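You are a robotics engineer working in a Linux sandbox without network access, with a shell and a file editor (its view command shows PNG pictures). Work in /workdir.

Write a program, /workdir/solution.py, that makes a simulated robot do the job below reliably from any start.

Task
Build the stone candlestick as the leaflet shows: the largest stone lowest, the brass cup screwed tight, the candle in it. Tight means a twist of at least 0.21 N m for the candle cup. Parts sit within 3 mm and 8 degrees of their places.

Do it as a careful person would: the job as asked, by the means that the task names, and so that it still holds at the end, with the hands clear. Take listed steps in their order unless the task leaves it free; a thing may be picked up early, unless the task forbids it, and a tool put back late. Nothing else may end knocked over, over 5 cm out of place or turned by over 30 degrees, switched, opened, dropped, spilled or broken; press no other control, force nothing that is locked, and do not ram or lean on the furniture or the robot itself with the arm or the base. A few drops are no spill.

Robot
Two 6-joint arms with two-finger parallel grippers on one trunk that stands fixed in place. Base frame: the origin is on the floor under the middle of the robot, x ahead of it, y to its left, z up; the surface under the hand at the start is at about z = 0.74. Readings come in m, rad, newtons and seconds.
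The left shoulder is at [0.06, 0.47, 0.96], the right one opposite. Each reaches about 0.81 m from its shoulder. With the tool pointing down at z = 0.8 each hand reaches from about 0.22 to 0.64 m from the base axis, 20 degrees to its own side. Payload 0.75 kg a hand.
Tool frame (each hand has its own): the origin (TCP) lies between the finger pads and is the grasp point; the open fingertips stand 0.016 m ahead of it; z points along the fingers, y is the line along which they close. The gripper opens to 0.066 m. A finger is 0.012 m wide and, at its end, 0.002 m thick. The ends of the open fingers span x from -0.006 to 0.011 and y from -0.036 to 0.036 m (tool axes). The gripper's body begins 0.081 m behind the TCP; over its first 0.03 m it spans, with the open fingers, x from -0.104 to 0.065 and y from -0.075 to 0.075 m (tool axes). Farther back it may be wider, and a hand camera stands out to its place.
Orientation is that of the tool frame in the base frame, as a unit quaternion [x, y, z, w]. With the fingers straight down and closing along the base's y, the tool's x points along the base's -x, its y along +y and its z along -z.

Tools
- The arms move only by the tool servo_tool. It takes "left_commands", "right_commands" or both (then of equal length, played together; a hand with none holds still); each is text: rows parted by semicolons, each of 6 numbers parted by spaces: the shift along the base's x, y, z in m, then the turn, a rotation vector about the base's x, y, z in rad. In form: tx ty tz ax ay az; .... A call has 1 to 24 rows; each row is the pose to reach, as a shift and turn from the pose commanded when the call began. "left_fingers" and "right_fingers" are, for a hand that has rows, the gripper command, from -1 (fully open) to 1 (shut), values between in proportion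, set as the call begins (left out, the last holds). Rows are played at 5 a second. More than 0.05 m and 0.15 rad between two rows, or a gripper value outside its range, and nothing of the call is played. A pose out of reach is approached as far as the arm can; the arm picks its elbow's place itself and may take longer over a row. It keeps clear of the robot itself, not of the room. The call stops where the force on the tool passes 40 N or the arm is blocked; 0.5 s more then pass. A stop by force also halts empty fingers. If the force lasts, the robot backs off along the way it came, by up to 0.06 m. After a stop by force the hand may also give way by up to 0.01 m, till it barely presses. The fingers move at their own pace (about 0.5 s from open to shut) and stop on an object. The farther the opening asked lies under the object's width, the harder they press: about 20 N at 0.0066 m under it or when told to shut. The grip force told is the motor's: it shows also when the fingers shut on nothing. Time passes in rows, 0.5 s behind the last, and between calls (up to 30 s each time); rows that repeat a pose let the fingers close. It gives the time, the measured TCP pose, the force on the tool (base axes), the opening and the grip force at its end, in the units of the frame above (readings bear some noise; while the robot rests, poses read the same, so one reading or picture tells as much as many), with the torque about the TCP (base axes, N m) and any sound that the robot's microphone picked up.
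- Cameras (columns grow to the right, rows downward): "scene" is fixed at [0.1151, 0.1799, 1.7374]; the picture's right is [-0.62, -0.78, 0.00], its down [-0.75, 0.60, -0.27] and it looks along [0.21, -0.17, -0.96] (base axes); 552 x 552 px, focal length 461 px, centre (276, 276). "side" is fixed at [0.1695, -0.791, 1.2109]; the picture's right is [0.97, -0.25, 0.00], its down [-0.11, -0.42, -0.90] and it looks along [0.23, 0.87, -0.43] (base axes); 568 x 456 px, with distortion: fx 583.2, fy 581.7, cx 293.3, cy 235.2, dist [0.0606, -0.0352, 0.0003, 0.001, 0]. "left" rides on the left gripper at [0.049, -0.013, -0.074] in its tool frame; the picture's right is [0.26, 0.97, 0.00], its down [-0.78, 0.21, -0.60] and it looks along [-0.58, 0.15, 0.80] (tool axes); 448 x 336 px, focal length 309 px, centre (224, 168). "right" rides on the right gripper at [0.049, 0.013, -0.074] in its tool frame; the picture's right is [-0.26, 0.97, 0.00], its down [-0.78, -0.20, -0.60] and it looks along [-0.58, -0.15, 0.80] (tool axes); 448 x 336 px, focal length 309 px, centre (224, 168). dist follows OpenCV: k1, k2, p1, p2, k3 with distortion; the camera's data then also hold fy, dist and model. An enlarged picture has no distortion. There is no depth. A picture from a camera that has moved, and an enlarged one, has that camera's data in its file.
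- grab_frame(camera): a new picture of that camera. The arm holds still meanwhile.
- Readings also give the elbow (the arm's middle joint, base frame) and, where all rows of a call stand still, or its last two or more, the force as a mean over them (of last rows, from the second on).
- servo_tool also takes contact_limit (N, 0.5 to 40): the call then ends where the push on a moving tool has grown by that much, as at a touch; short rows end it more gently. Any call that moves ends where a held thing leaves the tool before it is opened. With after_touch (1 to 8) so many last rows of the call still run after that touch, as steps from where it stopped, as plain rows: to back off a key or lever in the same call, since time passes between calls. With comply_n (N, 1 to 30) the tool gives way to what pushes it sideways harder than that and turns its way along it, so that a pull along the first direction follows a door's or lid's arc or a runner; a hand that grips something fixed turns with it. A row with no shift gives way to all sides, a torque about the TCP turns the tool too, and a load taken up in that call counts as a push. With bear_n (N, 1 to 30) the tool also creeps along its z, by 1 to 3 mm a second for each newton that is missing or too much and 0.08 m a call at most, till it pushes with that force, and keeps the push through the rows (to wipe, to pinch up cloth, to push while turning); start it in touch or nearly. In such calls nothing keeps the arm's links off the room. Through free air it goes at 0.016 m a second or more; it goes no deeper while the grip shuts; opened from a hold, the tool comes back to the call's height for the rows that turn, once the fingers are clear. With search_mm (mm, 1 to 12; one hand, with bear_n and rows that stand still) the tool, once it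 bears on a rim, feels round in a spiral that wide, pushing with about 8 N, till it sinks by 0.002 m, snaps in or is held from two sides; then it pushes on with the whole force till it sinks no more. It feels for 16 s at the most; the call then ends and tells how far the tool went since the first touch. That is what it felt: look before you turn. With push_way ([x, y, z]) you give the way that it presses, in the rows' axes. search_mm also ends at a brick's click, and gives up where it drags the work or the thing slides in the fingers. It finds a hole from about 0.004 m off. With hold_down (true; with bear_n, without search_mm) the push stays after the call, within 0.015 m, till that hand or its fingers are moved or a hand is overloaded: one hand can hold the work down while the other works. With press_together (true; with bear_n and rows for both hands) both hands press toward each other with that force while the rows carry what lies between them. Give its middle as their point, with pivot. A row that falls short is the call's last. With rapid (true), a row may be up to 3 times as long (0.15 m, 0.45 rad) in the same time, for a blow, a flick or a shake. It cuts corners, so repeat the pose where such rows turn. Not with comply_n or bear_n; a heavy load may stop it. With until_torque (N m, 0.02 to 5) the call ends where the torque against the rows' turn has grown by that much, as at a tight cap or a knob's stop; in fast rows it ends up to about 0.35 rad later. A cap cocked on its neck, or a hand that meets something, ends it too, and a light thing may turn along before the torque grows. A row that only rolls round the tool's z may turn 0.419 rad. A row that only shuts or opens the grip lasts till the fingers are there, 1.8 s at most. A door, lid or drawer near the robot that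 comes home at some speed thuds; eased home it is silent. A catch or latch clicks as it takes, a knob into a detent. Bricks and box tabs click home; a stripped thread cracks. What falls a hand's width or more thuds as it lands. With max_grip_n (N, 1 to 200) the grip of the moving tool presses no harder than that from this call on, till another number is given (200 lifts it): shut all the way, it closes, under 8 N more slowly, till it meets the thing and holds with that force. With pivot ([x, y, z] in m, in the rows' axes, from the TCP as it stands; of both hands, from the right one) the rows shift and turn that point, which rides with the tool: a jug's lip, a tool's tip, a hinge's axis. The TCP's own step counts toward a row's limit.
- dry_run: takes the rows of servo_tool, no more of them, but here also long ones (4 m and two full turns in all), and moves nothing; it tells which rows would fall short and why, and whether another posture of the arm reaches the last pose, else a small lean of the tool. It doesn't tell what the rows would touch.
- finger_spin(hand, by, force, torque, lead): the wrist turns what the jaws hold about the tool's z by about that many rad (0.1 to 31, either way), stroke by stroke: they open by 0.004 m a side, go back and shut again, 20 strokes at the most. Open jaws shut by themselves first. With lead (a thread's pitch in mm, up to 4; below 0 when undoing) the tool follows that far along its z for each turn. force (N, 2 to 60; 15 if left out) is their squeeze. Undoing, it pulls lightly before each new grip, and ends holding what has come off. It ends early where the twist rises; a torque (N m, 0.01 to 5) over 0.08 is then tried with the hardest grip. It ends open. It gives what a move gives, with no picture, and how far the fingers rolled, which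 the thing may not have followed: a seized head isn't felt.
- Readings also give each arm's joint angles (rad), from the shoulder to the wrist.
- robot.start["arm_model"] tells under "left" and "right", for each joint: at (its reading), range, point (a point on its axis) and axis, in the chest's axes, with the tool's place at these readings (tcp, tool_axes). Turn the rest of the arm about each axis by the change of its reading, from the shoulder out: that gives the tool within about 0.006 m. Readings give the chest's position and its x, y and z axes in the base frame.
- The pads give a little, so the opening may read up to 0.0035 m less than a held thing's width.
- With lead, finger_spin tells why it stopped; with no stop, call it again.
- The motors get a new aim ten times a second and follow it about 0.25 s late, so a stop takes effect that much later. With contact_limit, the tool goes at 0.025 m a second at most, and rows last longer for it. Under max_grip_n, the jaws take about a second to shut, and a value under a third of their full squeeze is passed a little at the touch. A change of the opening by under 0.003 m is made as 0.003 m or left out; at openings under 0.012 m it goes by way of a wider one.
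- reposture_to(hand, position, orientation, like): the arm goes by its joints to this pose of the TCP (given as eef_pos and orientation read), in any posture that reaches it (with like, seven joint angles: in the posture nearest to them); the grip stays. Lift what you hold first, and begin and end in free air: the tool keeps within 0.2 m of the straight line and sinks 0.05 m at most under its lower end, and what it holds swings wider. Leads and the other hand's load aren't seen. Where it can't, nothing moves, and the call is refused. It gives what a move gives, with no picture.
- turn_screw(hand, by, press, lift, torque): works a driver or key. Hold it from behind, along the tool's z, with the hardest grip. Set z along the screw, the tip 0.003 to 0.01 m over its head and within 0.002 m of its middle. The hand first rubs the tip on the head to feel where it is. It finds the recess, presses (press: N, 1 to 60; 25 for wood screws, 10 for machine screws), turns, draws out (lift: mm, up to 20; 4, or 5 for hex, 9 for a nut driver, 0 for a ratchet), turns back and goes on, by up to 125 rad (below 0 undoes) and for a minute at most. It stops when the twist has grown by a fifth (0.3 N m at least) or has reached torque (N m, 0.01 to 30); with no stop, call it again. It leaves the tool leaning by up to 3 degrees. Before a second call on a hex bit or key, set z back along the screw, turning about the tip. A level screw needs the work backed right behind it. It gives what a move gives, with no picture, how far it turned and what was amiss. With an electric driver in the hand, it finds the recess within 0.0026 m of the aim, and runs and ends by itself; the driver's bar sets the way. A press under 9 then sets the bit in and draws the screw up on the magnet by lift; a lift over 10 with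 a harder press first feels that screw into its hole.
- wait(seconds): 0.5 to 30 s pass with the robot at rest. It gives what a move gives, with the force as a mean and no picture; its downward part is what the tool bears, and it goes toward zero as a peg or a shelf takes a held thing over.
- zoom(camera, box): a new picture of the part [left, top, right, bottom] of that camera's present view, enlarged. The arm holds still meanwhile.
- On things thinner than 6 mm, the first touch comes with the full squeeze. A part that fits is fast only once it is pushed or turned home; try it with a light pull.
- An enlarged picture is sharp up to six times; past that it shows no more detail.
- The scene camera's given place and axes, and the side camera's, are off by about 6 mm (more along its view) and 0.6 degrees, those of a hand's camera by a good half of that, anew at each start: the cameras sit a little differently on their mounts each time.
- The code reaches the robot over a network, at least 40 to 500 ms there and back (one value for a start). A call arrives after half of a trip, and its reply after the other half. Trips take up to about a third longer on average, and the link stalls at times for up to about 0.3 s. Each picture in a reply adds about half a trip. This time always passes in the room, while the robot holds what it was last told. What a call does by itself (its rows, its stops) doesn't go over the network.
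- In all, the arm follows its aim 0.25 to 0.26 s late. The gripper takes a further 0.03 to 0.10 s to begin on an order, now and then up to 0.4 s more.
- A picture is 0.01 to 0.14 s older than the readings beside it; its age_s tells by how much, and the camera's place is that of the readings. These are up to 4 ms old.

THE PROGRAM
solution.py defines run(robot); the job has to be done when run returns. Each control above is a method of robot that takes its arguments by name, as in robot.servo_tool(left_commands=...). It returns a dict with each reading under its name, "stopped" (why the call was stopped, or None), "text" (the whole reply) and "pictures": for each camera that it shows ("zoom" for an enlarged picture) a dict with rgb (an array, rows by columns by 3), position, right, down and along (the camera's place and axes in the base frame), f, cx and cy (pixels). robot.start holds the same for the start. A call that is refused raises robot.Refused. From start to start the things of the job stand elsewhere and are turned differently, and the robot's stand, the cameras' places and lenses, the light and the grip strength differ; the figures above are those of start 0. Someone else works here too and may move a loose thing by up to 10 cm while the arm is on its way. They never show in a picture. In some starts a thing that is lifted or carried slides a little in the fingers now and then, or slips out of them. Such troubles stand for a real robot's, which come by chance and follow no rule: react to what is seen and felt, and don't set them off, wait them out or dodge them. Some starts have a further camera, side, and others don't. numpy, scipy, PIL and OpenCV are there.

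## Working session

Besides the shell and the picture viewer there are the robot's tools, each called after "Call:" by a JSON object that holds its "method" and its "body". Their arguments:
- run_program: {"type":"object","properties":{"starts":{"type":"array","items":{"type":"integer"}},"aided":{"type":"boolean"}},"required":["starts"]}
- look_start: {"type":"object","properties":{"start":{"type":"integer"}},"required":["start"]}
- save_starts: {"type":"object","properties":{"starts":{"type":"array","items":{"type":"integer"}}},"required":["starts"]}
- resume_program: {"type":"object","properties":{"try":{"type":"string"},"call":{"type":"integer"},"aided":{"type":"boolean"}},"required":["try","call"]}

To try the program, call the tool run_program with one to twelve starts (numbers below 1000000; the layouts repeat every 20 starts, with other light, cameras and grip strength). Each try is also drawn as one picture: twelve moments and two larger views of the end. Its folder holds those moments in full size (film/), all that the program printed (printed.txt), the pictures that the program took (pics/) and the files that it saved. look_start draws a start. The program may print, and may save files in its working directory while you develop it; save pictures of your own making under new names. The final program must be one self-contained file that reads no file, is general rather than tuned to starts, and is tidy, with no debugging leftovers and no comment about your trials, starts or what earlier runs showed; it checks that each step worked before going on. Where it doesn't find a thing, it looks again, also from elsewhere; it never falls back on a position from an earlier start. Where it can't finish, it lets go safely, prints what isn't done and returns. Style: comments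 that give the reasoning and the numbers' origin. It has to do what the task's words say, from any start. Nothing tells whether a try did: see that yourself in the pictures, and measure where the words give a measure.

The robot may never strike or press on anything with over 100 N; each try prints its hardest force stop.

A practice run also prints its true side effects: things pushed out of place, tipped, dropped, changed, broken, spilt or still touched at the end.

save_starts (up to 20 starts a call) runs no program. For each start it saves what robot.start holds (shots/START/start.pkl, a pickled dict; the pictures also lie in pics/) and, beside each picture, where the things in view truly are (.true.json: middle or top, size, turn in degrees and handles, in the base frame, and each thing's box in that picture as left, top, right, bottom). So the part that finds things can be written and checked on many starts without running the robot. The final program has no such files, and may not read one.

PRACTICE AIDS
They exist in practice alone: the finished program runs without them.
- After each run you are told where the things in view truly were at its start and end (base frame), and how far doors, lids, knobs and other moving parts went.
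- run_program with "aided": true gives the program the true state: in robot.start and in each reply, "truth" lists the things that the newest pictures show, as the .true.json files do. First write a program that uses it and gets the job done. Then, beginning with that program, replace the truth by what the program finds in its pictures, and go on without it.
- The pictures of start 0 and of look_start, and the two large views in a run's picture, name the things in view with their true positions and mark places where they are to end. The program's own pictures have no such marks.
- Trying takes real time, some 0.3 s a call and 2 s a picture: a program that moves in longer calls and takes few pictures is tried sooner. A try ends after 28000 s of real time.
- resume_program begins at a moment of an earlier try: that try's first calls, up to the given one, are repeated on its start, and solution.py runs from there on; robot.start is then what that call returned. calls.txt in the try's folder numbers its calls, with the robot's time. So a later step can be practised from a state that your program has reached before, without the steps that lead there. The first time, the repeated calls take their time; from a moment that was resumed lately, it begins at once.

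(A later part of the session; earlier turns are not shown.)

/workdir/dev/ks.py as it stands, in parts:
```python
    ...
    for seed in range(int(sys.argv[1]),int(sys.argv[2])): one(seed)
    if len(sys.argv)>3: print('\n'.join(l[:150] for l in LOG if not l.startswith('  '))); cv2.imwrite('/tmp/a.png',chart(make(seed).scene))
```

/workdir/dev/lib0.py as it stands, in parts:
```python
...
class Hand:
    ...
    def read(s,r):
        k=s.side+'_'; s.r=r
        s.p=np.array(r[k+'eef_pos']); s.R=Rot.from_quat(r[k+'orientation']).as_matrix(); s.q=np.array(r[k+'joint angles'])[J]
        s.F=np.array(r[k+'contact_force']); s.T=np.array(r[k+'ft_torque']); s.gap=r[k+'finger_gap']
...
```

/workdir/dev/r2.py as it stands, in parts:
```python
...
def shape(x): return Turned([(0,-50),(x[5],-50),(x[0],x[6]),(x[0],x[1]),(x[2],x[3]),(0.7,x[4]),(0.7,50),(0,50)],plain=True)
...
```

Call:
{"method": "run_program", "body": {"starts": [516,517,518,519,520,521,522,523,524,525,526,527]}}

```text
start 516: the program ran to its end; ended at 1549 s after 731 calls; force stops 0; side effects: none; picture: runs/045_start516/film.png
truly, at the start (base frame, m): slate plinth middle [0.526, 0.001, 0.816], turned 43.0 degrees; drilled stone middle [0.44, 0.168, 0.76], turned -25.0 degrees; drilled stone middle [0.389, 0.377, 0.759], turned 45.0 degrees; drilled stone middle [0.301, 0.144, 0.758], turned -95.0 degrees; drilled stone middle [0.344, 0.058, 0.749], turned -61.0 degrees; drilled stone middle [0.416, 0.266, 0.757], turned 8.0 degrees; wooden collar middle [0.361, -0.229, 0.761], turned 98.0 degrees; drip dish middle [0.446, -0.222, 0.76], turned 98.0 degrees; candle middle [0.463, -0.305, 0.798], turned 98.0 degrees; candle cup middle [0.374, -0.319, 0.765], turned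 98.0 degrees; stone board middle [0.366, 0.272, 0.744], turned -96.0 degrees; fittings board middle [0.412, -0.267, 0.752], turned -82.0 degrees
truly, at the end (base frame, m): slate plinth middle [0.387, -0.061, 0.816], turned 57.0 degrees; drilled stone middle [0.387, -0.062, 0.78], turned -58.0 degrees; drilled stone middle [0.387, -0.06, 0.803], turned -58.0 degrees; drilled stone middle [0.387, -0.062, 0.824], turned -128.0 degrees; drilled stone middle [0.387, -0.061, 0.844], turned -128.0 degrees; drilled stone middle [0.387, -0.061, 0.863], turned -60.0 degrees; wooden collar middle [0.388, -0.061, 0.877], turned 136.0 degrees; drip dish middle [0.387, -0.061, 0.886], turned 114.0 degrees; candle middle [0.387, -0.061, 0.948], turned 129.0 degrees; candle cup middle [0.387, -0.061, 0.901], turned 87.0 degrees
At the tan stone: the tan stone is not where it was.
The candlestick is built.

start 517: the program ran to its end; ended at 1197 s after 682 calls; force stops 0; side effects: none; picture: runs/045_start517/film.png
truly, at the start (base frame, m): slate plinth middle [0.495, -0.076, 0.816], turned 164.0 degrees; drilled stone middle [0.317, -0.151, 0.752], turned 117.0 degrees; drilled stone middle [0.468, 0.312, 0.759], turned 77.0 degrees; drilled stone middle [0.338, 0.027, 0.75], turned -79.0 degrees; drilled stone middle [0.51, 0.158, 0.755], turned 128.0 degrees; drilled stone middle [0.37, 0.192, 0.757], turned -177.0 degrees; wooden collar middle [0.351, -0.309, 0.761], turned 107.0 degrees; drip dish middle [0.433, -0.288, 0.76], turned 107.0 degrees; candle middle [0.463, -0.368, 0.798], turned 107.0 degrees; candle cup middle [0.396, -0.364, 0.765], turned 65.0 degrees; stone board middle [0.401, 0.221, 0.744], turned -110.0 degrees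; fittings board middle [0.407, -0.338, 0.752], turned -73.0 degrees
truly, at the end (base frame, m): slate plinth middle [0.351, -0.017, 0.816], turned -168.0 degrees; drilled stone middle [0.35, -0.014, 0.78], turned 144.0 degrees; drilled stone middle [0.351, -0.018, 0.803], turned 119.0 degrees; drilled stone middle [0.352, -0.017, 0.824], turned -59.0 degrees; drilled stone middle [0.35, -0.017, 0.844], turned 122.0 degrees; drilled stone middle [0.351, -0.017, 0.863], turned 121.0 degrees; wooden collar middle [0.352, -0.017, 0.877], turned 121.0 degrees; drip dish middle [0.351, -0.017, 0.886], turned 104.0 degrees; candle middle [0.351, -0.017, 0.948], turned 155.0 degrees; candle cup middle [0.351, -0.017, 0.901], turned 72.0 degrees; fittings board middle [0.404, -0.338, 0.752], turned -73.0 degrees
The candlestick is built.

start 518: the program ran to its end; ended at 1120 s after 618 calls; force stops 0; side effects: none; picture: runs/045_start518/film.png
truly, at the start (base frame, m): slate plinth middle [0.449, -0.091, 0.816], turned -127.0 degrees; drilled stone middle [0.543, 0.138, 0.76], turned -10.0 degrees; drilled stone middle [0.392, 0.353, 0.757], turned -82.0 degrees; drilled stone middle [0.541, 0.268, 0.758], turned -22.0 degrees; drilled stone middle [0.325, 0.328, 0.757], turned 102.0 degrees; drilled stone middle [0.402, 0.265, 0.757], turned 126.0 degrees; wooden collar middle [0.361, -0.27, 0.761], turned 92.0 degrees; drip dish middle [0.446, -0.273, 0.76], turned 92.0 degrees; candle middle [0.453, -0.358, 0.798], turned 92.0 degrees; candle cup middle [0.382, -0.325, 0.765], turned 110.0 degrees; stone board middle [0.447, 0.224, 0.744], turned -81.0 degrees; fittings board middle [0.407, -0.314, 0.752], turned -88.0 degrees
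truly, at the end (base frame, m): slate plinth middle [0.385, -0.034, 0.816], turned -128.0 degrees; drilled stone middle [0.386, -0.035, 0.78], turned -34.0 degrees; drilled stone middle [0.386, -0.033, 0.803], turned -58.0 degrees; drilled stone middle [0.387, -0.035, 0.824], turned -57.0 degrees; drilled stone middle [0.386, -0.035, 0.844], turned -56.0 degrees; drilled stone middle [0.386, -0.034, 0.863], turned 123.0 degrees; wooden collar middle [0.385, -0.034, 0.877], turned 129.0 degrees; drip dish middle [0.385, -0.034, 0.886], turned 117.0 degrees; candle middle [0.386, -0.034, 0.948], turned 121.0 degrees; candle cup middle [0.385, -0.034, 0.901], turned 113.0 degrees; fittings board middle [0.403, -0.315, 0.752], turned -89.0 degrees
The candlestick is built.

start 519: the program ran to its end; ended at 1320 s after 691 calls; force stops 0; side effects: none; picture: runs/045_start519/film.png
truly, at the start (base frame, m): slate plinth middle [0.506, -0.116, 0.816], turned 57.0 degrees; drilled stone middle [0.327, -0.103, 0.752], turned -45.0 degrees; drilled stone middle [0.353, 0.308, 0.759], turned -23.0 degrees; drilled stone middle [0.347, 0.002, 0.75], turned -175.0 degrees; drilled stone middle [0.484, 0.033, 0.749], turned -19.0 degrees; drilled stone middle [0.414, 0.226, 0.757], turned 81.0 degrees; wooden collar middle [0.352, -0.271, 0.761], turned 94.0 degrees; drip dish middle [0.437, -0.27, 0.76], turned 94.0 degrees; candle middle [0.448, -0.354, 0.798], turned 94.0 degrees; candle cup middle [0.378, -0.323, 0.765], turned -50.0 degrees; stone board middle [0.41, 0.215, 0.744], turned -90.0 degrees; fittings board middle [0.4, -0.313, 0.752], turned -86.0 degrees; leaflet middle [0.741, -0.06, 0.873], turned -81.0 degrees
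truly, at the end (base frame, m): slate plinth middle [0.371, -0.032, 0.816], turned 46.0 degrees; drilled stone middle [0.373, -0.033, 0.78], turned 2.0 degrees; drilled stone middle [0.371, -0.031, 0.803], turned -58.0 degrees; drilled stone middle [0.371, -0.033, 0.824], turned -126.0 degrees; drilled stone middle [0.372, -0.033, 0.844], turned -59.0 degrees; drilled stone middle [0.372, -0.032, 0.863], turned 121.0 degrees; wooden collar middle [0.371, -0.031, 0.877], turned 120.0 degrees; drip dish middle [0.372, -0.031, 0.886], turned 120.0 degrees; candle middle [0.371, -0.031, 0.948], turned 129.0 degrees; candle cup middle [0.371, -0.032, 0.901], turned -53.0 degrees; fittings board middle [0.394, -0.316, 0.752], turned -86.0 degrees
The candlestick is built.

start 520: the program ran to its end; ended at 1414 s after 768 calls; force stops 0; side effects: none; picture: runs/045_start520/film.png
truly, at the start (base frame, m): slate plinth middle [0.498, -0.064, 0.816], turned -120.0 degrees; drilled stone middle [0.33, -0.087, 0.752], turned -84.0 degrees; drilled stone middle [0.465, 0.346, 0.759], turned -20.0 degrees; drilled stone middle [0.533, 0.113, 0.756], turned 60.0 degrees; drilled stone middle [0.334, 0.308, 0.757], turned 22.0 degrees; drilled stone middle [0.465, 0.223, 0.757], turned 12.0 degrees; wooden collar middle [0.352, -0.284, 0.761], turned 94.0 degrees; drip dish middle [0.437, -0.284, 0.76], turned 94.0 degrees; candle middle [0.447, -0.368, 0.798], turned 94.0 degrees; candle cup middle [0.374, -0.338, 0.765], turned 157.0 degrees; stone board middle [0.415, 0.226, 0.744], turned -92.0 degrees; fittings board middle [0.4, -0.326, 0.752], turned -86.0 degrees; leaflet middle [0.721, -0.006, 0.873], turned -86.0 degrees
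truly, at the end (base frame, m): slate plinth middle [0.381, -0.051, 0.816], turned -121.0 degrees; drilled stone middle [0.379, -0.05, 0.78], turned -177.0 degrees; drilled stone middle [0.381, -0.049, 0.803], turned -58.0 degrees; drilled stone middle [0.382, -0.052, 0.824], turned -58.0 degrees; drilled stone middle [0.38, -0.051, 0.844], turned 123.0 degrees; drilled stone middle [0.38, -0.051, 0.863], turned -58.0 degrees; wooden collar middle [0.382, -0.051, 0.877], turned 141.0 degrees; drip dish middle [0.382, -0.051, 0.886], turned 98.0 degrees; candle middle [0.381, -0.05, 0.948], turned 135.0 degrees; candle cup middle [0.381, -0.051, 0.901], turned 163.0 degrees; fittings board middle [0.397, -0.327, 0.752], turned -87.0 degrees
The candlestick is built.

start 521: the program ran to its end; ended at 1396 s after 750 calls; force stops 0; side effects: none; picture: runs/045_start521/film.png
truly, at the start (base frame, m): slate plinth middle [0.55, 0.09, 0.816], turned -79.0 degrees; drilled stone middle [0.39, -0.004, 0.752], turned 131.0 degrees; drilled stone middle [0.5, 0.432, 0.759], turned 2.0 degrees; drilled stone middle [0.354, 0.101, 0.75], turned -111.0 degrees; drilled stone middle [0.43, 0.525, 0.749], turned 2.0 degrees; drilled stone middle [0.487, 0.352, 0.757], turned -136.0 degrees; wooden collar middle [0.412, -0.144, 0.761], turned 95.0 degrees; drip dish middle [0.497, -0.141, 0.76], turned 95.0 degrees; candle middle [0.51, -0.226, 0.798], turned 95.0 degrees; candle cup middle [0.421, -0.234, 0.765], turned 95.0 degrees; fittings board middle [0.461, -0.185, 0.752], turned -85.0 degrees; stone board middle [0.463, 0.34, 0.744], turned -81.0 degrees
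truly, at the end (base frame, m): slate plinth middle [0.386, -0.029, 0.816], turned -73.0 degrees; drilled stone middle [0.386, -0.027, 0.78], turned 101.0 degrees; drilled stone middle [0.385, -0.028, 0.803], turned -56.0 degrees; drilled stone middle [0.387, -0.03, 0.824], turned -57.0 degrees; drilled stone middle [0.386, -0.028, 0.844], turned -56.0 degrees; drilled stone middle [0.387, -0.028, 0.863], turned 123.0 degrees; wooden collar middle [0.386, -0.028, 0.877], turned 121.0 degrees; drip dish middle [0.385, -0.029, 0.886], turned 99.0 degrees; candle middle [0.386, -0.029, 0.948], turned 126.0 degrees; candle cup middle [0.386, -0.029, 0.901], turned 84.0 degrees
At the grey stone: the plinth was moved while the arm was gauged.
The candlestick is built.

start 522: the program ran to its end; ended at 1315 s after 719 calls; force stops 0; side effects: none; picture: runs/045_start522/film.png
truly, at the start (base frame, m): slate plinth middle [0.497, 0.041, 0.816], turned -98.0 degrees; drilled stone middle [0.523, 0.215, 0.76], turned 178.0 degrees; drilled stone middle [0.416, 0.4, 0.759], turned 6.0 degrees; drilled stone middle [0.299, 0.01, 0.75], turned -170.0 degrees; drilled stone middle [0.286, 0.347, 0.757], turned -69.0 degrees; drilled stone middle [0.36, 0.27, 0.757], turned 143.0 degrees; wooden collar middle [0.374, -0.17, 0.761], turned 86.0 degrees; drip dish middle [0.458, -0.18, 0.76], turned 86.0 degrees; candle middle [0.457, -0.265, 0.798], turned 86.0 degrees; candle cup middle [0.368, -0.259, 0.765], turned 86.0 degrees; fittings board middle [0.415, -0.218, 0.752], turned -94.0 degrees; stone board middle [0.386, 0.305, 0.744], turned -77.0 degrees
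truly, at the end (base frame, m): slate plinth middle [0.373, -0.036, 0.816], turned -82.0 degrees; drilled stone middle [0.37, -0.034, 0.78], turned 175.0 degrees; drilled stone middle [0.372, -0.035, 0.803], turned -58.0 degrees; drilled stone middle [0.373, -0.038, 0.824], turned -125.0 degrees; drilled stone middle [0.372, -0.036, 0.844], turned 122.0 degrees; drilled stone middle [0.374, -0.036, 0.863], turned 122.0 degrees; wooden collar middle [0.373, -0.036, 0.877], turned 96.0 degrees; drip dish middle [0.373, -0.036, 0.886], turned 106.0 degrees; candle middle [0.373, -0.036, 0.948], turned 133.0 degrees; candle cup middle [0.373, -0.036, 0.901], turned 64.0 degrees
The candlestick is built.

start 523: the program ran to its end; ended at 1509 s after 752 calls; force stops 0; side effects: none; picture: runs/045_start523/film.png
truly, at the start (base frame, m): slate plinth middle [0.476, -0.011, 0.816], turned 1.0 degrees; drilled stone middle [0.477, 0.128, 0.76], turned 108.0 degrees; drilled stone middle [0.363, 0.384, 0.757], turned 95.0 degrees; drilled stone middle [0.534, 0.228, 0.758], turned 14.0 degrees; drilled stone middle [0.333, 0.04, 0.749], turned 50.0 degrees; drilled stone middle [0.455, 0.259, 0.757], turned -16.0 degrees; wooden collar middle [0.38, -0.222, 0.761], turned 88.0 degrees; drip dish middle [0.465, -0.231, 0.76], turned 88.0 degrees; candle middle [0.466, -0.316, 0.798], turned 88.0 degrees; candle cup middle [0.37, -0.273, 0.765], turned -114.0 degrees; fittings board middle [0.423, -0.269, 0.752], turned -92.0 degrees; stone board middle [0.443, 0.249, 0.744], turned -88.0 degrees
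truly, at the end (base frame, m): slate plinth middle [0.38, -0.077, 0.816], turned -3.0 degrees; drilled stone middle [0.381, -0.074, 0.78], turned 97.0 degrees; drilled stone middle [0.38, -0.077, 0.803], turned 118.0 degrees; drilled stone middle [0.381, -0.077, 0.824], turned -60.0 degrees; drilled stone middle [0.381, -0.076, 0.844], turned 50.0 degrees; drilled stone middle [0.379, -0.078, 0.863], turned 33.0 degrees; wooden collar middle [0.38, -0.078, 0.877], turned 148.0 degrees; drip dish middle [0.381, -0.077, 0.886], turned 103.0 degrees; candle middle [0.381, -0.077, 0.948], turned 124.0 degrees; candle cup middle [0.38, -0.077, 0.901], turned -135.0 degrees
The candlestick is built.

start 524: the program ran to its end; ended at 1599 s after 782 calls; force stops 0; side effects: none; picture: runs/045_start524/film.png
truly, at the start (base frame, m): slate plinth middle [0.465, -0.063, 0.816], turned -89.0 degrees; drilled stone middle [0.455, 0.1, 0.76], turned 43.0 degrees; drilled stone middle [0.42, 0.309, 0.759], turned 12.0 degrees; drilled stone middle [0.339, -0.177, 0.75], turned 163.0 degrees; drilled stone middle [0.32, 0.122, 0.757], turned -95.0 degrees; drilled stone middle [0.394, 0.178, 0.757], turned -10.0 degrees; wooden collar middle [0.364, -0.278, 0.761], turned 94.0 degrees; drip dish middle [0.449, -0.278, 0.76], turned 94.0 degrees; candle middle [0.459, -0.362, 0.798], turned 94.0 degrees; candle cup middle [0.37, -0.368, 0.765], turned 94.0 degrees; stone board middle [0.399, 0.212, 0.744], turned -71.0 degrees; fittings board middle [0.412, -0.32, 0.752], turned -86.0 degrees; leaflet middle [0.742, -0.097, 0.873], turned -86.0 degrees
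truly, at the end (base frame, m): slate plinth middle [0.379, -0.036, 0.816], turned -77.0 degrees; drilled stone middle [0.379, -0.034, 0.78], turned 100.0 degrees; drilled stone middle [0.378, -0.035, 0.803], turned -59.0 degrees; drilled stone middle [0.379, -0.037, 0.824], turned -127.0 degrees; drilled stone middle [0.379, -0.037, 0.844], turned -56.0 degrees; drilled stone middle [0.378, -0.036, 0.863], turned -58.0 degrees; wooden collar middle [0.38, -0.036, 0.877], turned 119.0 degrees; drip dish middle [0.38, -0.036, 0.886], turned 116.0 degrees; candle middle [0.379, -0.036, 0.948], turned 135.0 degrees; candle cup middle [0.379, -0.036, 0.901], turned 92.0 degrees; fittings board middle [0.409, -0.32, 0.752], turned -87.0 degrees
At the grey stone: the plinth was moved while the arm was gauged.
At the grey stone: the right camera's pictures of the plinth do not agree.
At the grey stone: the grey stone slipped out of the fingers.
The candlestick is built.

start 525: the program ran to its end; ended at 1413 s after 785 calls; force stops 0; side effects: none; picture: runs/045_start525/film.png
truly, at the start (base frame, m): slate plinth middle [0.456, -0.006, 0.816], turned -53.0 degrees; drilled stone middle [0.489, 0.214, 0.752], turned -103.0 degrees; drilled stone middle [0.317, 0.441, 0.759], turned 57.0 degrees; drilled stone middle [0.337, 0.22, 0.758], turned 161.0 degrees; drilled stone middle [0.284, 0.001, 0.749], turned 102.0 degrees; drilled stone middle [0.384, 0.289, 0.757], turned -121.0 degrees; wooden collar middle [0.323, -0.167, 0.761], turned 84.0 degrees; drip dish middle [0.407, -0.181, 0.76], turned 84.0 degrees; candle middle [0.404, -0.266, 0.798], turned 84.0 degrees; candle cup middle [0.36, -0.237, 0.765], turned -25.0 degrees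; fittings board middle [0.363, -0.217, 0.752], turned -96.0 degrees; stone board middle [0.345, 0.325, 0.744], turned -99.0 degrees
truly, at the end (base frame, m): slate plinth middle [0.353, -0.026, 0.816], turned -51.0 degrees; drilled stone middle [0.351, -0.027, 0.78], turned -82.0 degrees; drilled stone middle [0.353, -0.027, 0.803], turned 121.0 degrees; drilled stone middle [0.351, -0.025, 0.824], turned 121.0 degrees; drilled stone middle [0.351, -0.026, 0.844], turned 123.0 degrees; drilled stone middle [0.354, -0.025, 0.863], turned 119.0 degrees; wooden collar middle [0.353, -0.026, 0.877], turned 120.0 degrees; drip dish middle [0.353, -0.026, 0.886], turned 102.0 degrees; candle middle [0.353, -0.026, 0.948], turned 121.0 degrees; candle cup middle [0.353, -0.026, 0.901], turned 22.0 degrees; stone board middle [0.345, 0.325, 0.744], turned -99.0 degrees; towel middle [0.602, 0.591, 0.761], its own corners [[0.707, 0.614, 0.758], [0.707, 0.53, 0.749], [0.558, 0.619, 0.742], [0.51, 0.724, 0.743]], 26% lying open
At the tan stone: the tan stone slipped out of the fingers.
The candlestick is built.

start 526: the program ran to its end; ended at 1348 s after 696 calls; force stops 0; side effects: none; picture: runs/045_start526/film.png
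truly, at the start (base frame, m): slate plinth middle [0.526, -0.086, 0.816], turned -152.0 degrees; drilled stone middle [0.536, 0.078, 0.752], turned -144.0 degrees; drilled stone middle [0.424, 0.312, 0.759], turned -1.0 degrees; drilled stone middle [0.362, -0.07, 0.75], turned 42.0 degrees; drilled stone middle [0.278, 0.212, 0.757], turned 103.0 degrees; drilled stone middle [0.432, 0.226, 0.757], turned 20.0 degrees; wooden collar middle [0.374, -0.286, 0.761], turned 88.0 degrees; drip dish middle [0.459, -0.294, 0.76], turned 88.0 degrees; candle middle [0.461, -0.379, 0.798], turned 88.0 degrees; candle cup middle [0.359, -0.353, 0.765], turned -121.0 degrees; fittings board middle [0.417, -0.333, 0.752], turned -92.0 degrees; stone board middle [0.382, 0.221, 0.744], turned -84.0 degrees; leaflet middle [0.773, -0.051, 0.873], turned -83.0 degrees
truly, at the end (base frame, m): slate plinth middle [0.381, -0.042, 0.816], turned -163.0 degrees; drilled stone middle [0.381, -0.04, 0.78], turned 100.0 degrees; drilled stone middle [0.38, -0.041, 0.803], turned -58.0 degrees; drilled stone middle [0.381, -0.041, 0.824], turned 53.0 degrees; drilled stone middle [0.381, -0.044, 0.844], turned -56.0 degrees; drilled stone middle [0.379, -0.043, 0.863], turned -57.0 degrees; wooden collar middle [0.381, -0.042, 0.877], turned 119.0 degrees; drip dish middle [0.381, -0.042, 0.886], turned 103.0 degrees; candle middle [0.381, -0.042, 0.948], turned 132.0 degrees; candle cup middle [0.381, -0.042, 0.901], turned -130.0 degrees
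At the grey stone: the red stone slipped out of the fingers.
The candlestick is built.

start 527: the program ran to its end; ended at 1268 s after 687 calls; force stops 0; side effects: none; picture: runs/045_start527/film.png
truly, at the start (base frame, m): slate plinth middle [0.571, 0.064, 0.816], turned -156.0 degrees; drilled stone middle [0.51, 0.229, 0.758], turned -179.0 degrees; drilled stone middle [0.493, 0.51, 0.755], turned -9.0 degrees; drilled stone middle [0.346, 0.117, 0.75], turned -127.0 degrees; drilled stone middle [0.397, 0.349, 0.757], turned 82.0 degrees; drilled stone middle [0.467, 0.393, 0.757], turned -5.0 degrees; wooden collar middle [0.411, -0.121, 0.761], turned 87.0 degrees; drip dish middle [0.496, -0.13, 0.76], turned 87.0 degrees; candle middle [0.497, -0.215, 0.798], turned 87.0 degrees; candle cup middle [0.435, -0.174, 0.765], turned -93.0 degrees; stone board middle [0.46, 0.365, 0.744], turned -90.0 degrees; fittings board middle [0.454, -0.168, 0.752], turned -93.0 degrees
truly, at the end (base frame, m): slate plinth middle [0.386, 0.049, 0.816], turned -91.0 degrees; drilled stone middle [0.385, 0.05, 0.78], turned 110.0 degrees; drilled stone middle [0.385, 0.05, 0.803], turned -52.0 degrees; drilled stone middle [0.387, 0.049, 0.824], turned -52.0 degrees; drilled stone middle [0.385, 0.049, 0.844], turned 129.0 degrees; drilled stone middle [0.384, 0.049, 0.863], turned -52.0 degrees; wooden collar middle [0.386, 0.05, 0.877], turned 64.0 degrees; drip dish middle [0.386, 0.049, 0.886], turned 96.0 degrees; candle middle [0.386, 0.049, 0.948], turned 74.0 degrees; candle cup middle [0.386, 0.049, 0.901], turned -77.0 degrees; stone board middle [0.461, 0.365, 0.744], turned -90.0 degrees
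The candlestick is built.
```

```bash
cd /workdir; cmp solution.py /tmp/solution_045.py && echo "solution.py is the file that ran as 045"; ls runs/045_start516 runs/045_start516/film; head -c 600 runs/045_start516/calls.txt; echo; grep -c . runs/045_start516/calls.txt; grep -n "until_torque" runs/045_start516/calls.txt | cut -c1-220 | tail -3
```

```text
solution.py is the file that ran as 045
runs/045_start516:
calls.txt
film
film.png
pics
printed.txt
solution.py

runs/045_start516/film:
00_0s.png
01_45s.png
02_103s.png
03_156s.png
04_252s.png
05_349s.png
06_542s.png
07_747s.png
08_933s.png
09_1093s.png
10_1351s.png
11_1549s.png
1 5.1 s servo_tool
2 6.1 s servo_tool
3 11.5 s servo_tool
4 12.9 s servo_tool
5 13.9 s servo_tool
6 14.2 s zoom
7 14.7 s zoom
8 15.2 s zoom
9 26.6 s servo_tool
10 30.0 s servo_tool
11 31.1 s servo_tool
12 31.4 s grab_frame
13 34.3 s servo_tool
14 35.3 s servo_tool
15 35.6 s grab_frame
16 39.2 s servo_tool
17 40.3 s servo_tool
18 40.6 s grab_frame
19 44.3 s servo_tool
20 45.3 s servo_tool
21 45.6 s grab_frame
22 48.0 s servo_tool
23 49.0 s servo_tool
24 49.3 s grab_frame
25 52.1 s servo_tool
26 53.2 s servo_tool
27 53.5 s grab_frame
28 59.4 s servo_tool
29 60.8 s servo_tool
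30 61.8 s servo_tool
731
```

View /workdir/runs/045_start524/film.png

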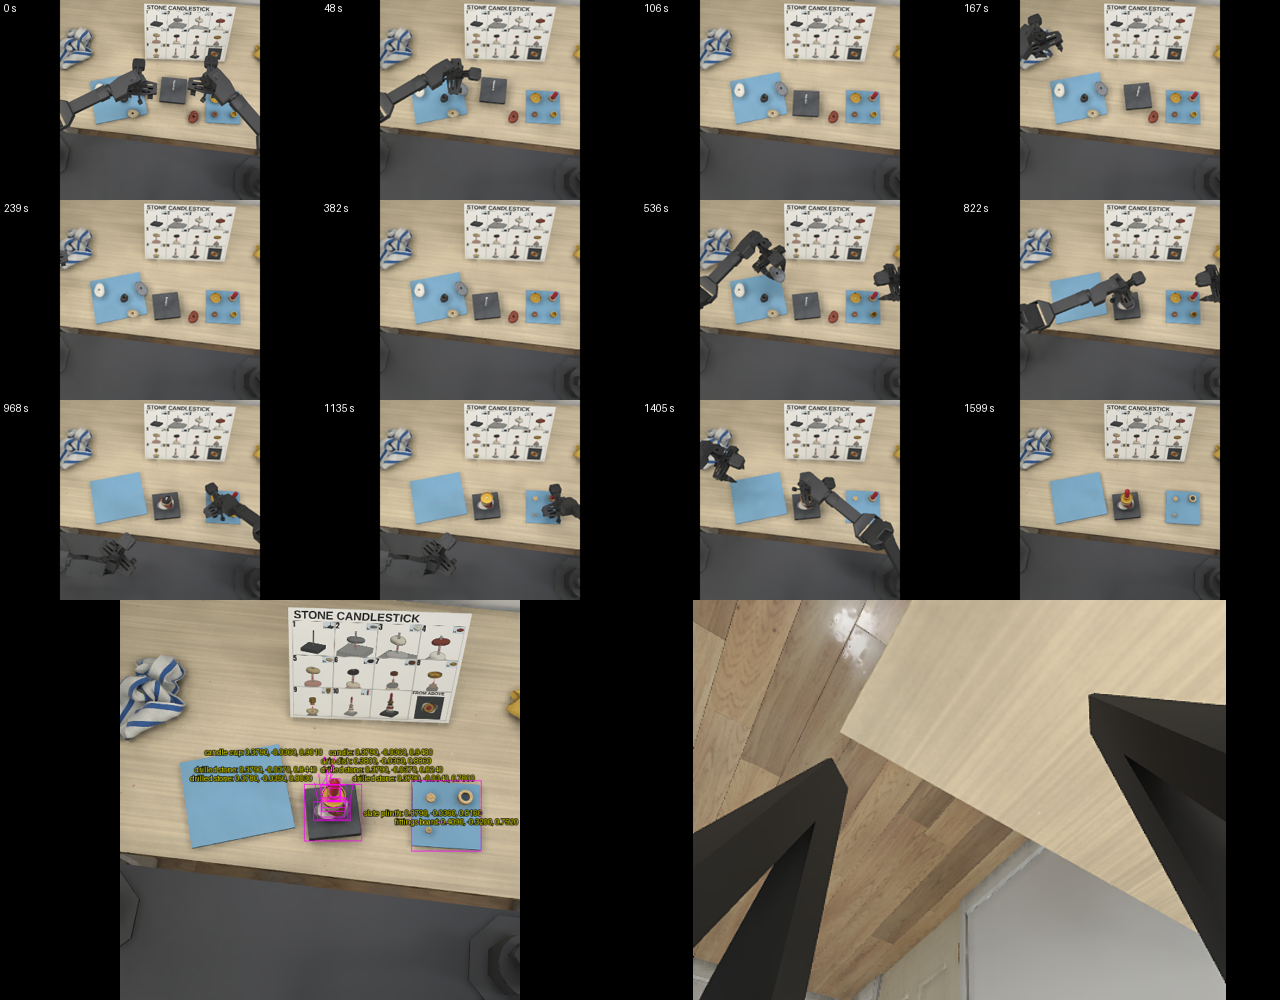

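```bash
cd /workdir; python3 - <<'EOF'
import cv2,glob,numpy as np,ast,re
ims=[]
for d in sorted(glob.glob('runs/045_start*')):
    im=cv2.imread(sorted(glob.glob(d+'/film/*.png'))[-1]); h,w=im.shape[:2]
    im=cv2.resize(im[int(.2*h):int(.8*h),int(.2*w):int(.8*w)],(330,330)); cv2.putText(im,d[-3:],(4,20),0,.7,(0,0,255),2); ims.append(im)
cv2.imwrite('/tmp/a.png',np.vstack([np.hstack(ims[i:i+4]) for i in (0,4,8)]))
s=open('solution.py').read(); t=ast.parse(s)
names=[n.name for n in ast.walk(t) if isinstance(n,(ast.FunctionDef,ast.ClassDef))]+[x.id for n in t.body if isinstance(n,ast.Assign) for g in n.targets for x in ast.walk(g) if isinstance(x,ast.Name)]
print('unused:',[n for n in set(names) if not n.startswith('__') and len(re.findall(r'\b'+n+r'\b',s))<2])
print('file access / debug:',re.findall(r'\b(?:open\(|pickle|truth|imwrite|imread|np\.load|np\.save|import os|traceback|trace\(|keep\()',s))
print('prints:',re.findall(r'print\(.*',s))
EOF
grep -n -i -E "trial|earlier run|practice|start [0-9]|run [0-9]|todo|debug" solution.py; wc -l solution.py
```

```text
unused: ['run']
file access / debug: ['truth']
prints: ['print(self, part):', 'print(part) for part in [self.plinth] + self.parts', 'print(part), 0.006)', 'print(part) for part in loose], grown(scene.boards | ~scene.ground, 0.006)', 'print(f"At the {part.name}: {mishap}.")', 'print(f"Not done: {\', \'.join(undone)}." if undone else "The candlestick is built.")']
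2008 solution.py
```

View /tmp/a.png

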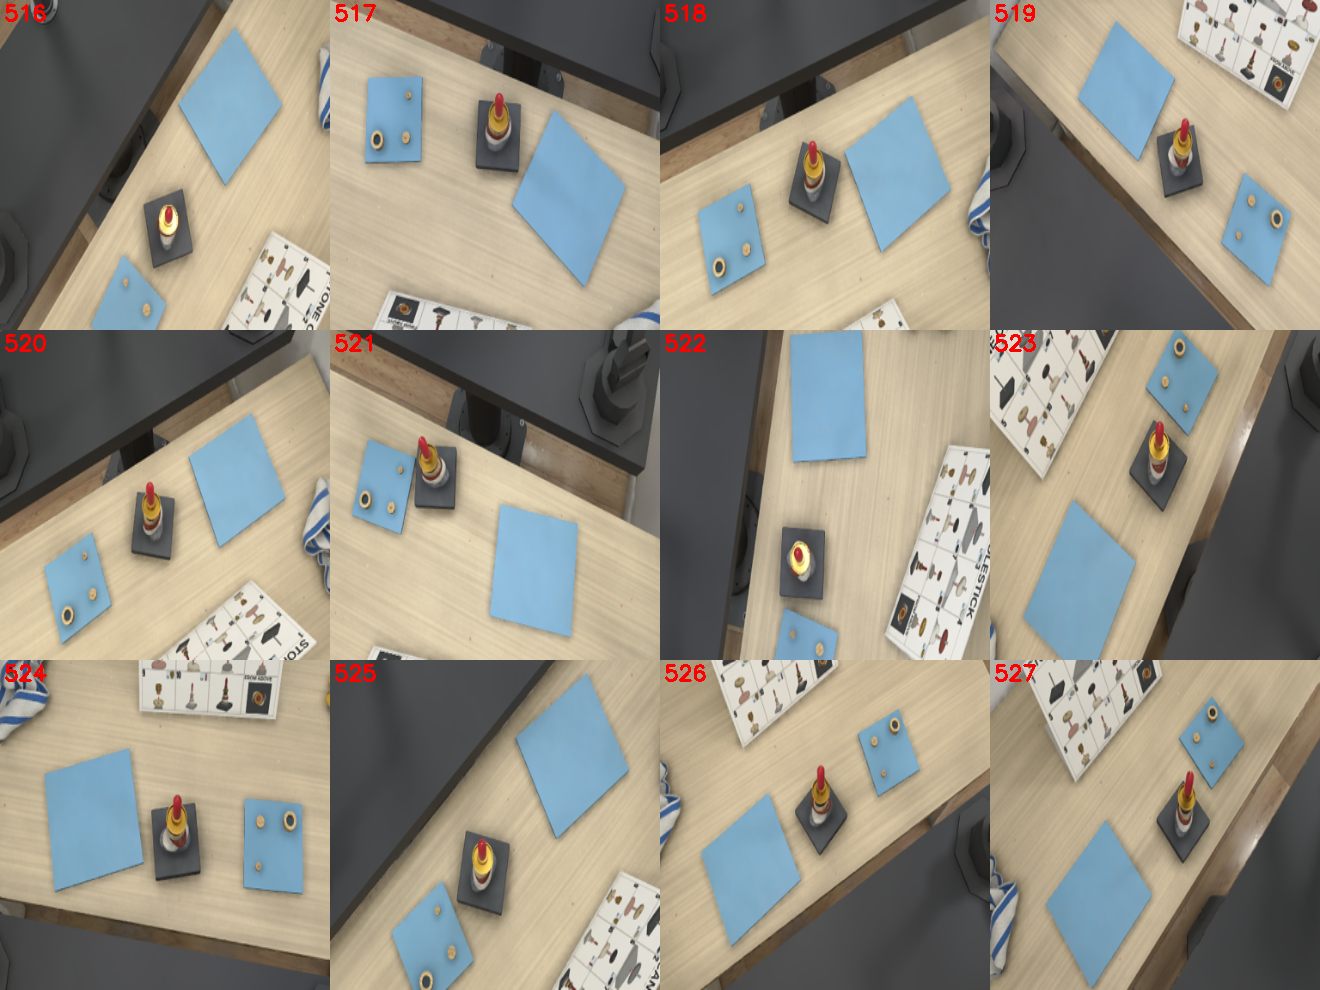

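```bash
cd /workdir; grep -n truth solution.py
```

```text
824:    """What lies between an arm's readings and the truth: an offset in each joint, the camera's seat on the hand
```

Call:
{"method": "run_program", "body": {"starts": [528,529,530,531,532,533,534,535]}}

```text
start 528: the program ran to its end; ended at 1236 s after 669 calls; force stops 0; side effects: none; picture: runs/046_start528/film.png
truly, at the start (base frame, m): slate plinth middle [0.464, -0.079, 0.816], turned 35.0 degrees; drilled stone middle [0.316, 0.087, 0.758], turned -168.0 degrees; drilled stone middle [0.398, 0.351, 0.759], turned 179.0 degrees; drilled stone middle [0.509, 0.13, 0.758], turned 144.0 degrees; drilled stone middle [0.305, 0.353, 0.757], turned -78.0 degrees; drilled stone middle [0.407, 0.194, 0.757], turned 6.0 degrees; wooden collar middle [0.365, -0.277, 0.761], turned 91.0 degrees; drip dish middle [0.45, -0.281, 0.76], turned 91.0 degrees; candle middle [0.457, -0.366, 0.798], turned 91.0 degrees; candle cup middle [0.355, -0.355, 0.765], turned -131.0 degrees; fittings board middle [0.411, -0.321, 0.752], turned -89.0 degrees; stone board middle [0.392, 0.23, 0.744], turned -86.0 degrees; leaflet middle [0.718, -0.043, 0.873], turned -90.0 degrees
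truly, at the end (base frame, m): slate plinth middle [0.377, -0.098, 0.816], turned 62.0 degrees; drilled stone middle [0.376, -0.096, 0.78], turned 119.0 degrees; drilled stone middle [0.376, -0.097, 0.803], turned -62.0 degrees; drilled stone middle [0.376, -0.097, 0.824], turned 119.0 degrees; drilled stone middle [0.378, -0.1, 0.844], turned -60.0 degrees; drilled stone middle [0.377, -0.099, 0.863], turned -62.0 degrees; wooden collar middle [0.378, -0.098, 0.877], turned 114.0 degrees; drip dish middle [0.378, -0.098, 0.886], turned 93.0 degrees; candle middle [0.378, -0.098, 0.948], turned 123.0 degrees; candle cup middle [0.377, -0.098, 0.901], turned -134.0 degrees; fittings board middle [0.407, -0.323, 0.752], turned -90.0 degrees
At the grey stone: the plinth was moved while the arm was gauged.
The candlestick is built.

start 529: the program ran to its end; ended at 1363 s after 729 calls; force stops 0; side effects: none; picture: runs/046_start529/film.png
truly, at the start (base frame, m): slate plinth middle [0.498, 0.006, 0.816], turned 33.0 degrees; drilled stone middle [0.321, 0.068, 0.752], turned 133.0 degrees; drilled stone middle [0.468, 0.409, 0.759], turned -16.0 degrees; drilled stone middle [0.297, -0.049, 0.75], turned -116.0 degrees; drilled stone middle [0.432, 0.176, 0.752], turned -70.0 degrees; drilled stone middle [0.419, 0.332, 0.757], turned -120.0 degrees; wooden collar middle [0.373, -0.165, 0.761], turned 92.0 degrees; drip dish middle [0.459, -0.167, 0.76], turned 92.0 degrees; candle middle [0.467, -0.251, 0.798], turned 92.0 degrees; candle cup middle [0.377, -0.255, 0.765], turned 92.0 degrees; stone board middle [0.404, 0.333, 0.744], turned -99.0 degrees; fittings board middle [0.42, -0.208, 0.752], turned -88.0 degrees
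truly, at the end (base frame, m): slate plinth middle [0.345, -0.02, 0.816], turned 58.0 degrees; drilled stone middle [0.345, -0.018, 0.78], turned 97.0 degrees; drilled stone middle [0.344, -0.02, 0.803], turned -59.0 degrees; drilled stone middle [0.345, -0.019, 0.824], turned 59.0 degrees; drilled stone middle [0.345, -0.021, 0.844], turned -59.0 degrees; drilled stone middle [0.345, -0.02, 0.863], turned 119.0 degrees; wooden collar middle [0.345, -0.02, 0.877], turned 145.0 degrees; drip dish middle [0.345, -0.02, 0.886], turned 120.0 degrees; candle middle [0.345, -0.02, 0.948], turned 117.0 degrees; candle cup middle [0.345, -0.02, 0.901], turned 69.0 degrees; stone board middle [0.404, 0.333, 0.744], turned -99.0 degrees
The candlestick is built.

start 530: the program ran to its end; ended at 1409 s after 778 calls; force stops 0; side effects: none; picture: runs/046_start530/film.png
truly, at the start (base frame, m): slate plinth middle [0.447, -0.103, 0.816], turned -128.0 degrees; drilled stone middle [0.428, 0.071, 0.757], turned 122.0 degrees; drilled stone middle [0.413, 0.33, 0.759], turned 98.0 degrees; drilled stone middle [0.293, -0.123, 0.75], turned 168.0 degrees; drilled stone middle [0.294, -0.048, 0.749], turned -24.0 degrees; drilled stone middle [0.33, 0.179, 0.757], turned 77.0 degrees; wooden collar middle [0.325, -0.278, 0.761], turned 86.0 degrees; drip dish middle [0.41, -0.288, 0.76], turned 86.0 degrees; candle middle [0.409, -0.374, 0.798], turned 86.0 degrees; candle cup middle [0.319, -0.368, 0.765], turned 86.0 degrees; fittings board middle [0.367, -0.326, 0.752], turned -94.0 degrees; stone board middle [0.335, 0.224, 0.744], turned -103.0 degrees; leaflet middle [0.716, -0.066, 0.873], turned -107.0 degrees
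truly, at the end (base frame, m): slate plinth middle [0.382, -0.046, 0.816], turned -136.0 degrees; drilled stone middle [0.38, -0.044, 0.78], turned 144.0 degrees; drilled stone middle [0.382, -0.047, 0.803], turned 122.0 degrees; drilled stone middle [0.382, -0.048, 0.824], turned -128.0 degrees; drilled stone middle [0.382, -0.047, 0.844], turned -58.0 degrees; drilled stone middle [0.383, -0.047, 0.863], turned 121.0 degrees; wooden collar middle [0.382, -0.046, 0.877], turned 127.0 degrees; drip dish middle [0.383, -0.046, 0.886], turned 0.0 degrees; candle middle [0.382, -0.047, 0.948], turned 130.0 degrees; candle cup middle [0.382, -0.046, 0.901], turned 82.0 degrees; fittings board middle [0.364, -0.327, 0.752], turned -94.0 degrees
At the red stone: the red stone slipped out of the fingers.
At the drip dish: the drip dish slipped out of the fingers.
The candlestick is built.

start 531: the program ran to its end; ended at 1417 s after 762 calls; force stops 0; side effects: none; picture: runs/046_start531/film.png
truly, at the start (base frame, m): slate plinth middle [0.372, -0.114, 0.816], turned -12.0 degrees; drilled stone middle [0.498, 0.045, 0.753], turned -169.0 degrees; drilled stone middle [0.369, 0.359, 0.751], turned -96.0 degrees; drilled stone middle [0.351, 0.058, 0.758], turned -15.0 degrees; drilled stone middle [0.493, 0.231, 0.749], turned 112.0 degrees; drilled stone middle [0.395, 0.157, 0.757], turned -94.0 degrees; wooden collar middle [0.317, -0.281, 0.761], turned 91.0 degrees; drip dish middle [0.402, -0.285, 0.76], turned 91.0 degrees; candle middle [0.408, -0.37, 0.798], turned 91.0 degrees; candle cup middle [0.363, -0.344, 0.765], turned -99.0 degrees; stone board middle [0.355, 0.173, 0.744], turned -78.0 degrees; fittings board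 middle [0.362, -0.325, 0.752], turned -89.0 degrees
truly, at the end (base frame, m): slate plinth middle [0.337, -0.07, 0.816], turned -21.0 degrees; drilled stone middle [0.337, -0.067, 0.78], turned 93.0 degrees; drilled stone middle [0.337, -0.068, 0.803], turned -62.0 degrees; drilled stone middle [0.337, -0.07, 0.824], turned -62.0 degrees; drilled stone middle [0.338, -0.071, 0.844], turned -62.0 degrees; drilled stone middle [0.336, -0.069, 0.863], turned -62.0 degrees; wooden collar middle [0.337, -0.069, 0.877], turned 146.0 degrees; drip dish middle [0.337, -0.069, 0.886], turned 113.0 degrees; candle middle [0.337, -0.07, 0.948], turned 135.0 degrees; candle cup middle [0.337, -0.07, 0.901], turned -74.0 degrees; fittings board middle [0.359, -0.326, 0.752], turned -90.0 degrees
At the grey stone: the plinth was moved while the arm was gauged.
At the cup: the cup slipped out of the fingers.
The candlestick is built.

start 532: the program ran to its end; ended at 1324 s after 640 calls; force stops 0; side effects: none; picture: runs/046_start532/film.png
truly, at the start (base frame, m): slate plinth middle [0.447, -0.111, 0.816], turned -99.0 degrees; drilled stone middle [0.522, 0.084, 0.757], turned -79.0 degrees; drilled stone middle [0.427, 0.281, 0.759], turned -1.0 degrees; drilled stone middle [0.298, 0.305, 0.758], turned -28.0 degrees; drilled stone middle [0.412, 0.402, 0.749], turned -39.0 degrees; drilled stone middle [0.353, 0.196, 0.757], turned -91.0 degrees; wooden collar middle [0.375, -0.269, 0.761], turned 83.0 degrees; drip dish middle [0.459, -0.283, 0.76], turned 83.0 degrees; candle middle [0.454, -0.368, 0.798], turned 83.0 degrees; candle cup middle [0.377, -0.346, 0.765], turned -147.0 degrees; stone board middle [0.385, 0.191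, 0.744], turned -84.0 degrees; fittings board middle [0.415, -0.318, 0.752], turned -97.0 degrees
truly, at the end (base frame, m): slate plinth middle [0.36, -0.044, 0.816], turned -106.0 degrees; drilled stone middle [0.36, -0.047, 0.78], turned -59.0 degrees; drilled stone middle [0.36, -0.044, 0.803], turned -60.0 degrees; drilled stone middle [0.361, -0.045, 0.824], turned -59.0 degrees; drilled stone middle [0.359, -0.044, 0.844], turned 121.0 degrees; drilled stone middle [0.359, -0.045, 0.863], turned -58.0 degrees; wooden collar middle [0.361, -0.045, 0.877], turned 112.0 degrees; drip dish middle [0.36, -0.044, 0.886], turned 98.0 degrees; candle middle [0.36, -0.045, 0.948], turned 123.0 degrees; candle cup middle [0.36, -0.044, 0.901], turned -147.0 degrees; fittings board middle [0.412, -0.319, 0.752], turned -97.0 degrees
The candlestick is built.

start 533: the program ran to its end; ended at 1179 s after 619 calls; force stops 0; side effects: none; picture: runs/046_start533/film.png
truly, at the start (base frame, m): slate plinth middle [0.513, -0.047, 0.816], turned 48.0 degrees; drilled stone middle [0.558, 0.249, 0.759], turned -3.0 degrees; drilled stone middle [0.449, 0.366, 0.759], turned -112.0 degrees; drilled stone middle [0.344, 0.258, 0.758], turned -160.0 degrees; drilled stone middle [0.362, 0.116, 0.753], turned -135.0 degrees; drilled stone middle [0.47, 0.274, 0.757], turned -77.0 degrees; wooden collar middle [0.401, -0.226, 0.761], turned 100.0 degrees; drip dish middle [0.486, -0.216, 0.76], turned 100.0 degrees; candle middle [0.506, -0.298, 0.798], turned 100.0 degrees; candle cup middle [0.418, -0.315, 0.765], turned 100.0 degrees; stone board middle [0.439, 0.258, 0.744], turned -92.0 degrees; fittings board middle [0.454, -0.262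, 0.752], turned -80.0 degrees
truly, at the end (base frame, m): slate plinth middle [0.38, -0.044, 0.816], turned 21.0 degrees; drilled stone middle [0.38, -0.046, 0.78], turned -36.0 degrees; drilled stone middle [0.379, -0.046, 0.803], turned 121.0 degrees; drilled stone middle [0.378, -0.045, 0.824], turned 122.0 degrees; drilled stone middle [0.38, -0.045, 0.844], turned -57.0 degrees; drilled stone middle [0.378, -0.045, 0.863], turned -58.0 degrees; wooden collar middle [0.379, -0.044, 0.877], turned 121.0 degrees; drip dish middle [0.38, -0.045, 0.886], turned 110.0 degrees; candle middle [0.38, -0.044, 0.948], turned 127.0 degrees; candle cup middle [0.38, -0.044, 0.901], turned 103.0 degrees
The candlestick is built.

start 534: the program ran to its end; ended at 1674 s after 719 calls; force stops 0; side effects: none; picture: runs/046_start534/film.png
truly, at the start (base frame, m): slate plinth middle [0.485, 0.002, 0.816], turned 56.0 degrees; drilled stone middle [0.512, 0.167, 0.76], turned -110.0 degrees; drilled stone middle [0.47, 0.342, 0.759], turned -4.0 degrees; drilled stone middle [0.376, 0.161, 0.758], turned 173.0 degrees; drilled stone middle [0.321, 0.317, 0.757], turned -58.0 degrees; drilled stone middle [0.473, 0.255, 0.757], turned 17.0 degrees; wooden collar middle [0.421, -0.231, 0.761], turned 94.0 degrees; drip dish middle [0.506, -0.231, 0.76], turned 94.0 degrees; candle middle [0.517, -0.315, 0.798], turned 94.0 degrees; candle cup middle [0.442, -0.284, 0.765], turned 80.0 degrees; stone board middle [0.423, 0.254, 0.744], turned -87.0 degrees; fittings board middle [0.469, -0.273, 0.752], turned -86.0 degrees
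truly, at the end (base frame, m): slate plinth middle [0.374, -0.049, 0.816], turned 60.0 degrees; drilled stone middle [0.374, -0.05, 0.78], turned -37.0 degrees; drilled stone middle [0.374, -0.049, 0.803], turned -59.0 degrees; drilled stone middle [0.372, -0.048, 0.824], turned 121.0 degrees; drilled stone middle [0.373, -0.049, 0.844], turned 121.0 degrees; drilled stone middle [0.373, -0.049, 0.863], turned -59.0 degrees; wooden collar middle [0.374, -0.048, 0.877], turned 72.0 degrees; drip dish middle [0.374, -0.049, 0.886], turned 102.0 degrees; candle middle [0.374, -0.049, 0.948], turned 84.0 degrees; candle cup middle [0.374, -0.049, 0.901], turned 62.0 degrees
The candlestick is built.

start 535: the program ran to its end; ended at 1361 s after 767 calls; force stops 0; side effects: none; picture: runs/046_start535/film.png
truly, at the start (base frame, m): slate plinth middle [0.474, -0.005, 0.816], turned 97.0 degrees; drilled stone middle [0.517, 0.137, 0.752], turned 116.0 degrees; drilled stone middle [0.392, 0.362, 0.757], turned 145.0 degrees; drilled stone middle [0.316, 0.023, 0.75], turned 0.0 degrees; drilled stone middle [0.292, 0.16, 0.757], turned -81.0 degrees; drilled stone middle [0.394, 0.223, 0.757], turned 11.0 degrees; wooden collar middle [0.317, -0.266, 0.761], turned 91.0 degrees; drip dish middle [0.402, -0.269, 0.76], turned 91.0 degrees; candle middle [0.409, -0.354, 0.798], turned 91.0 degrees; candle cup middle [0.319, -0.356, 0.765], turned 91.0 degrees; stone board middle [0.344, 0.227, 0.744], turned -93.0 degrees; fittings board middle [0.363, -0.31, 0.752], turned -89.0 degrees; leaflet middle [0.724, -0.045, 0.873], turned -81.0 degrees
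truly, at the end (base frame, m): slate plinth middle [0.384, -0.043, 0.816], turned 109.0 degrees; drilled stone middle [0.384, -0.041, 0.78], turned 99.0 degrees; drilled stone middle [0.384, -0.044, 0.803], turned 121.0 degrees; drilled stone middle [0.384, -0.042, 0.824], turned 52.0 degrees; drilled stone middle [0.384, -0.042, 0.844], turned 122.0 degrees; drilled stone middle [0.383, -0.044, 0.863], turned -62.0 degrees; wooden collar middle [0.384, -0.043, 0.877], turned 112.0 degrees; drip dish middle [0.384, -0.043, 0.886], turned 97.0 degrees; candle middle [0.384, -0.043, 0.948], turned 126.0 degrees; candle cup middle [0.384, -0.043, 0.901], turned 78.0 degrees; fittings board middle [0.361, -0.311, 0.752], turned -90.0 degrees
At the grey stone: the red stone is not where it was.
At the grey stone: the grey stone slipped out of the fingers.
The candlestick is built.
```

```bash
cd /workdir; cmp solution.py /tmp/solution_045.py && echo same; grep -h "^At the" runs/04[56]_start*/printed.txt | sed 's/^At the [a-z ]*: //' | sort | uniq -c; echo "starts with slips: $(grep -l slipped runs/04[56]_start*/printed.txt | wc -l)"; python3 - <<'EOF'
import cv2,glob,numpy as np
ims=[]
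for d in sorted(glob.glob('runs/046_start*')):
    im=cv2.imread(sorted(glob.glob(d+'/film/*.png'))[-1]); h,w=im.shape[:2]
    im=cv2.resize(im[int(.15*h):int(.85*h),int(.15*w):int(.85*w)],(330,330)); cv2.putText(im,d[-3:],(4,20),0,.7,(0,0,255),2); ims.append(im)
cv2.imwrite('/tmp/a.png',np.vstack([np.hstack(ims[i:i+4]) for i in (0,4)]))
EOF
```

```text
same
      1 the cup slipped out of the fingers.
      1 the drip dish slipped out of the fingers.
      2 the grey stone slipped out of the fingers.
      4 the plinth was moved while the arm was gauged.
      1 the red stone is not where it was.
      2 the red stone slipped out of the fingers.
      1 the right camera's pictures of the plinth do not agree.
      1 the tan stone is not where it was.
      1 the tan stone slipped out of the fingers.
starts with slips: 6
```

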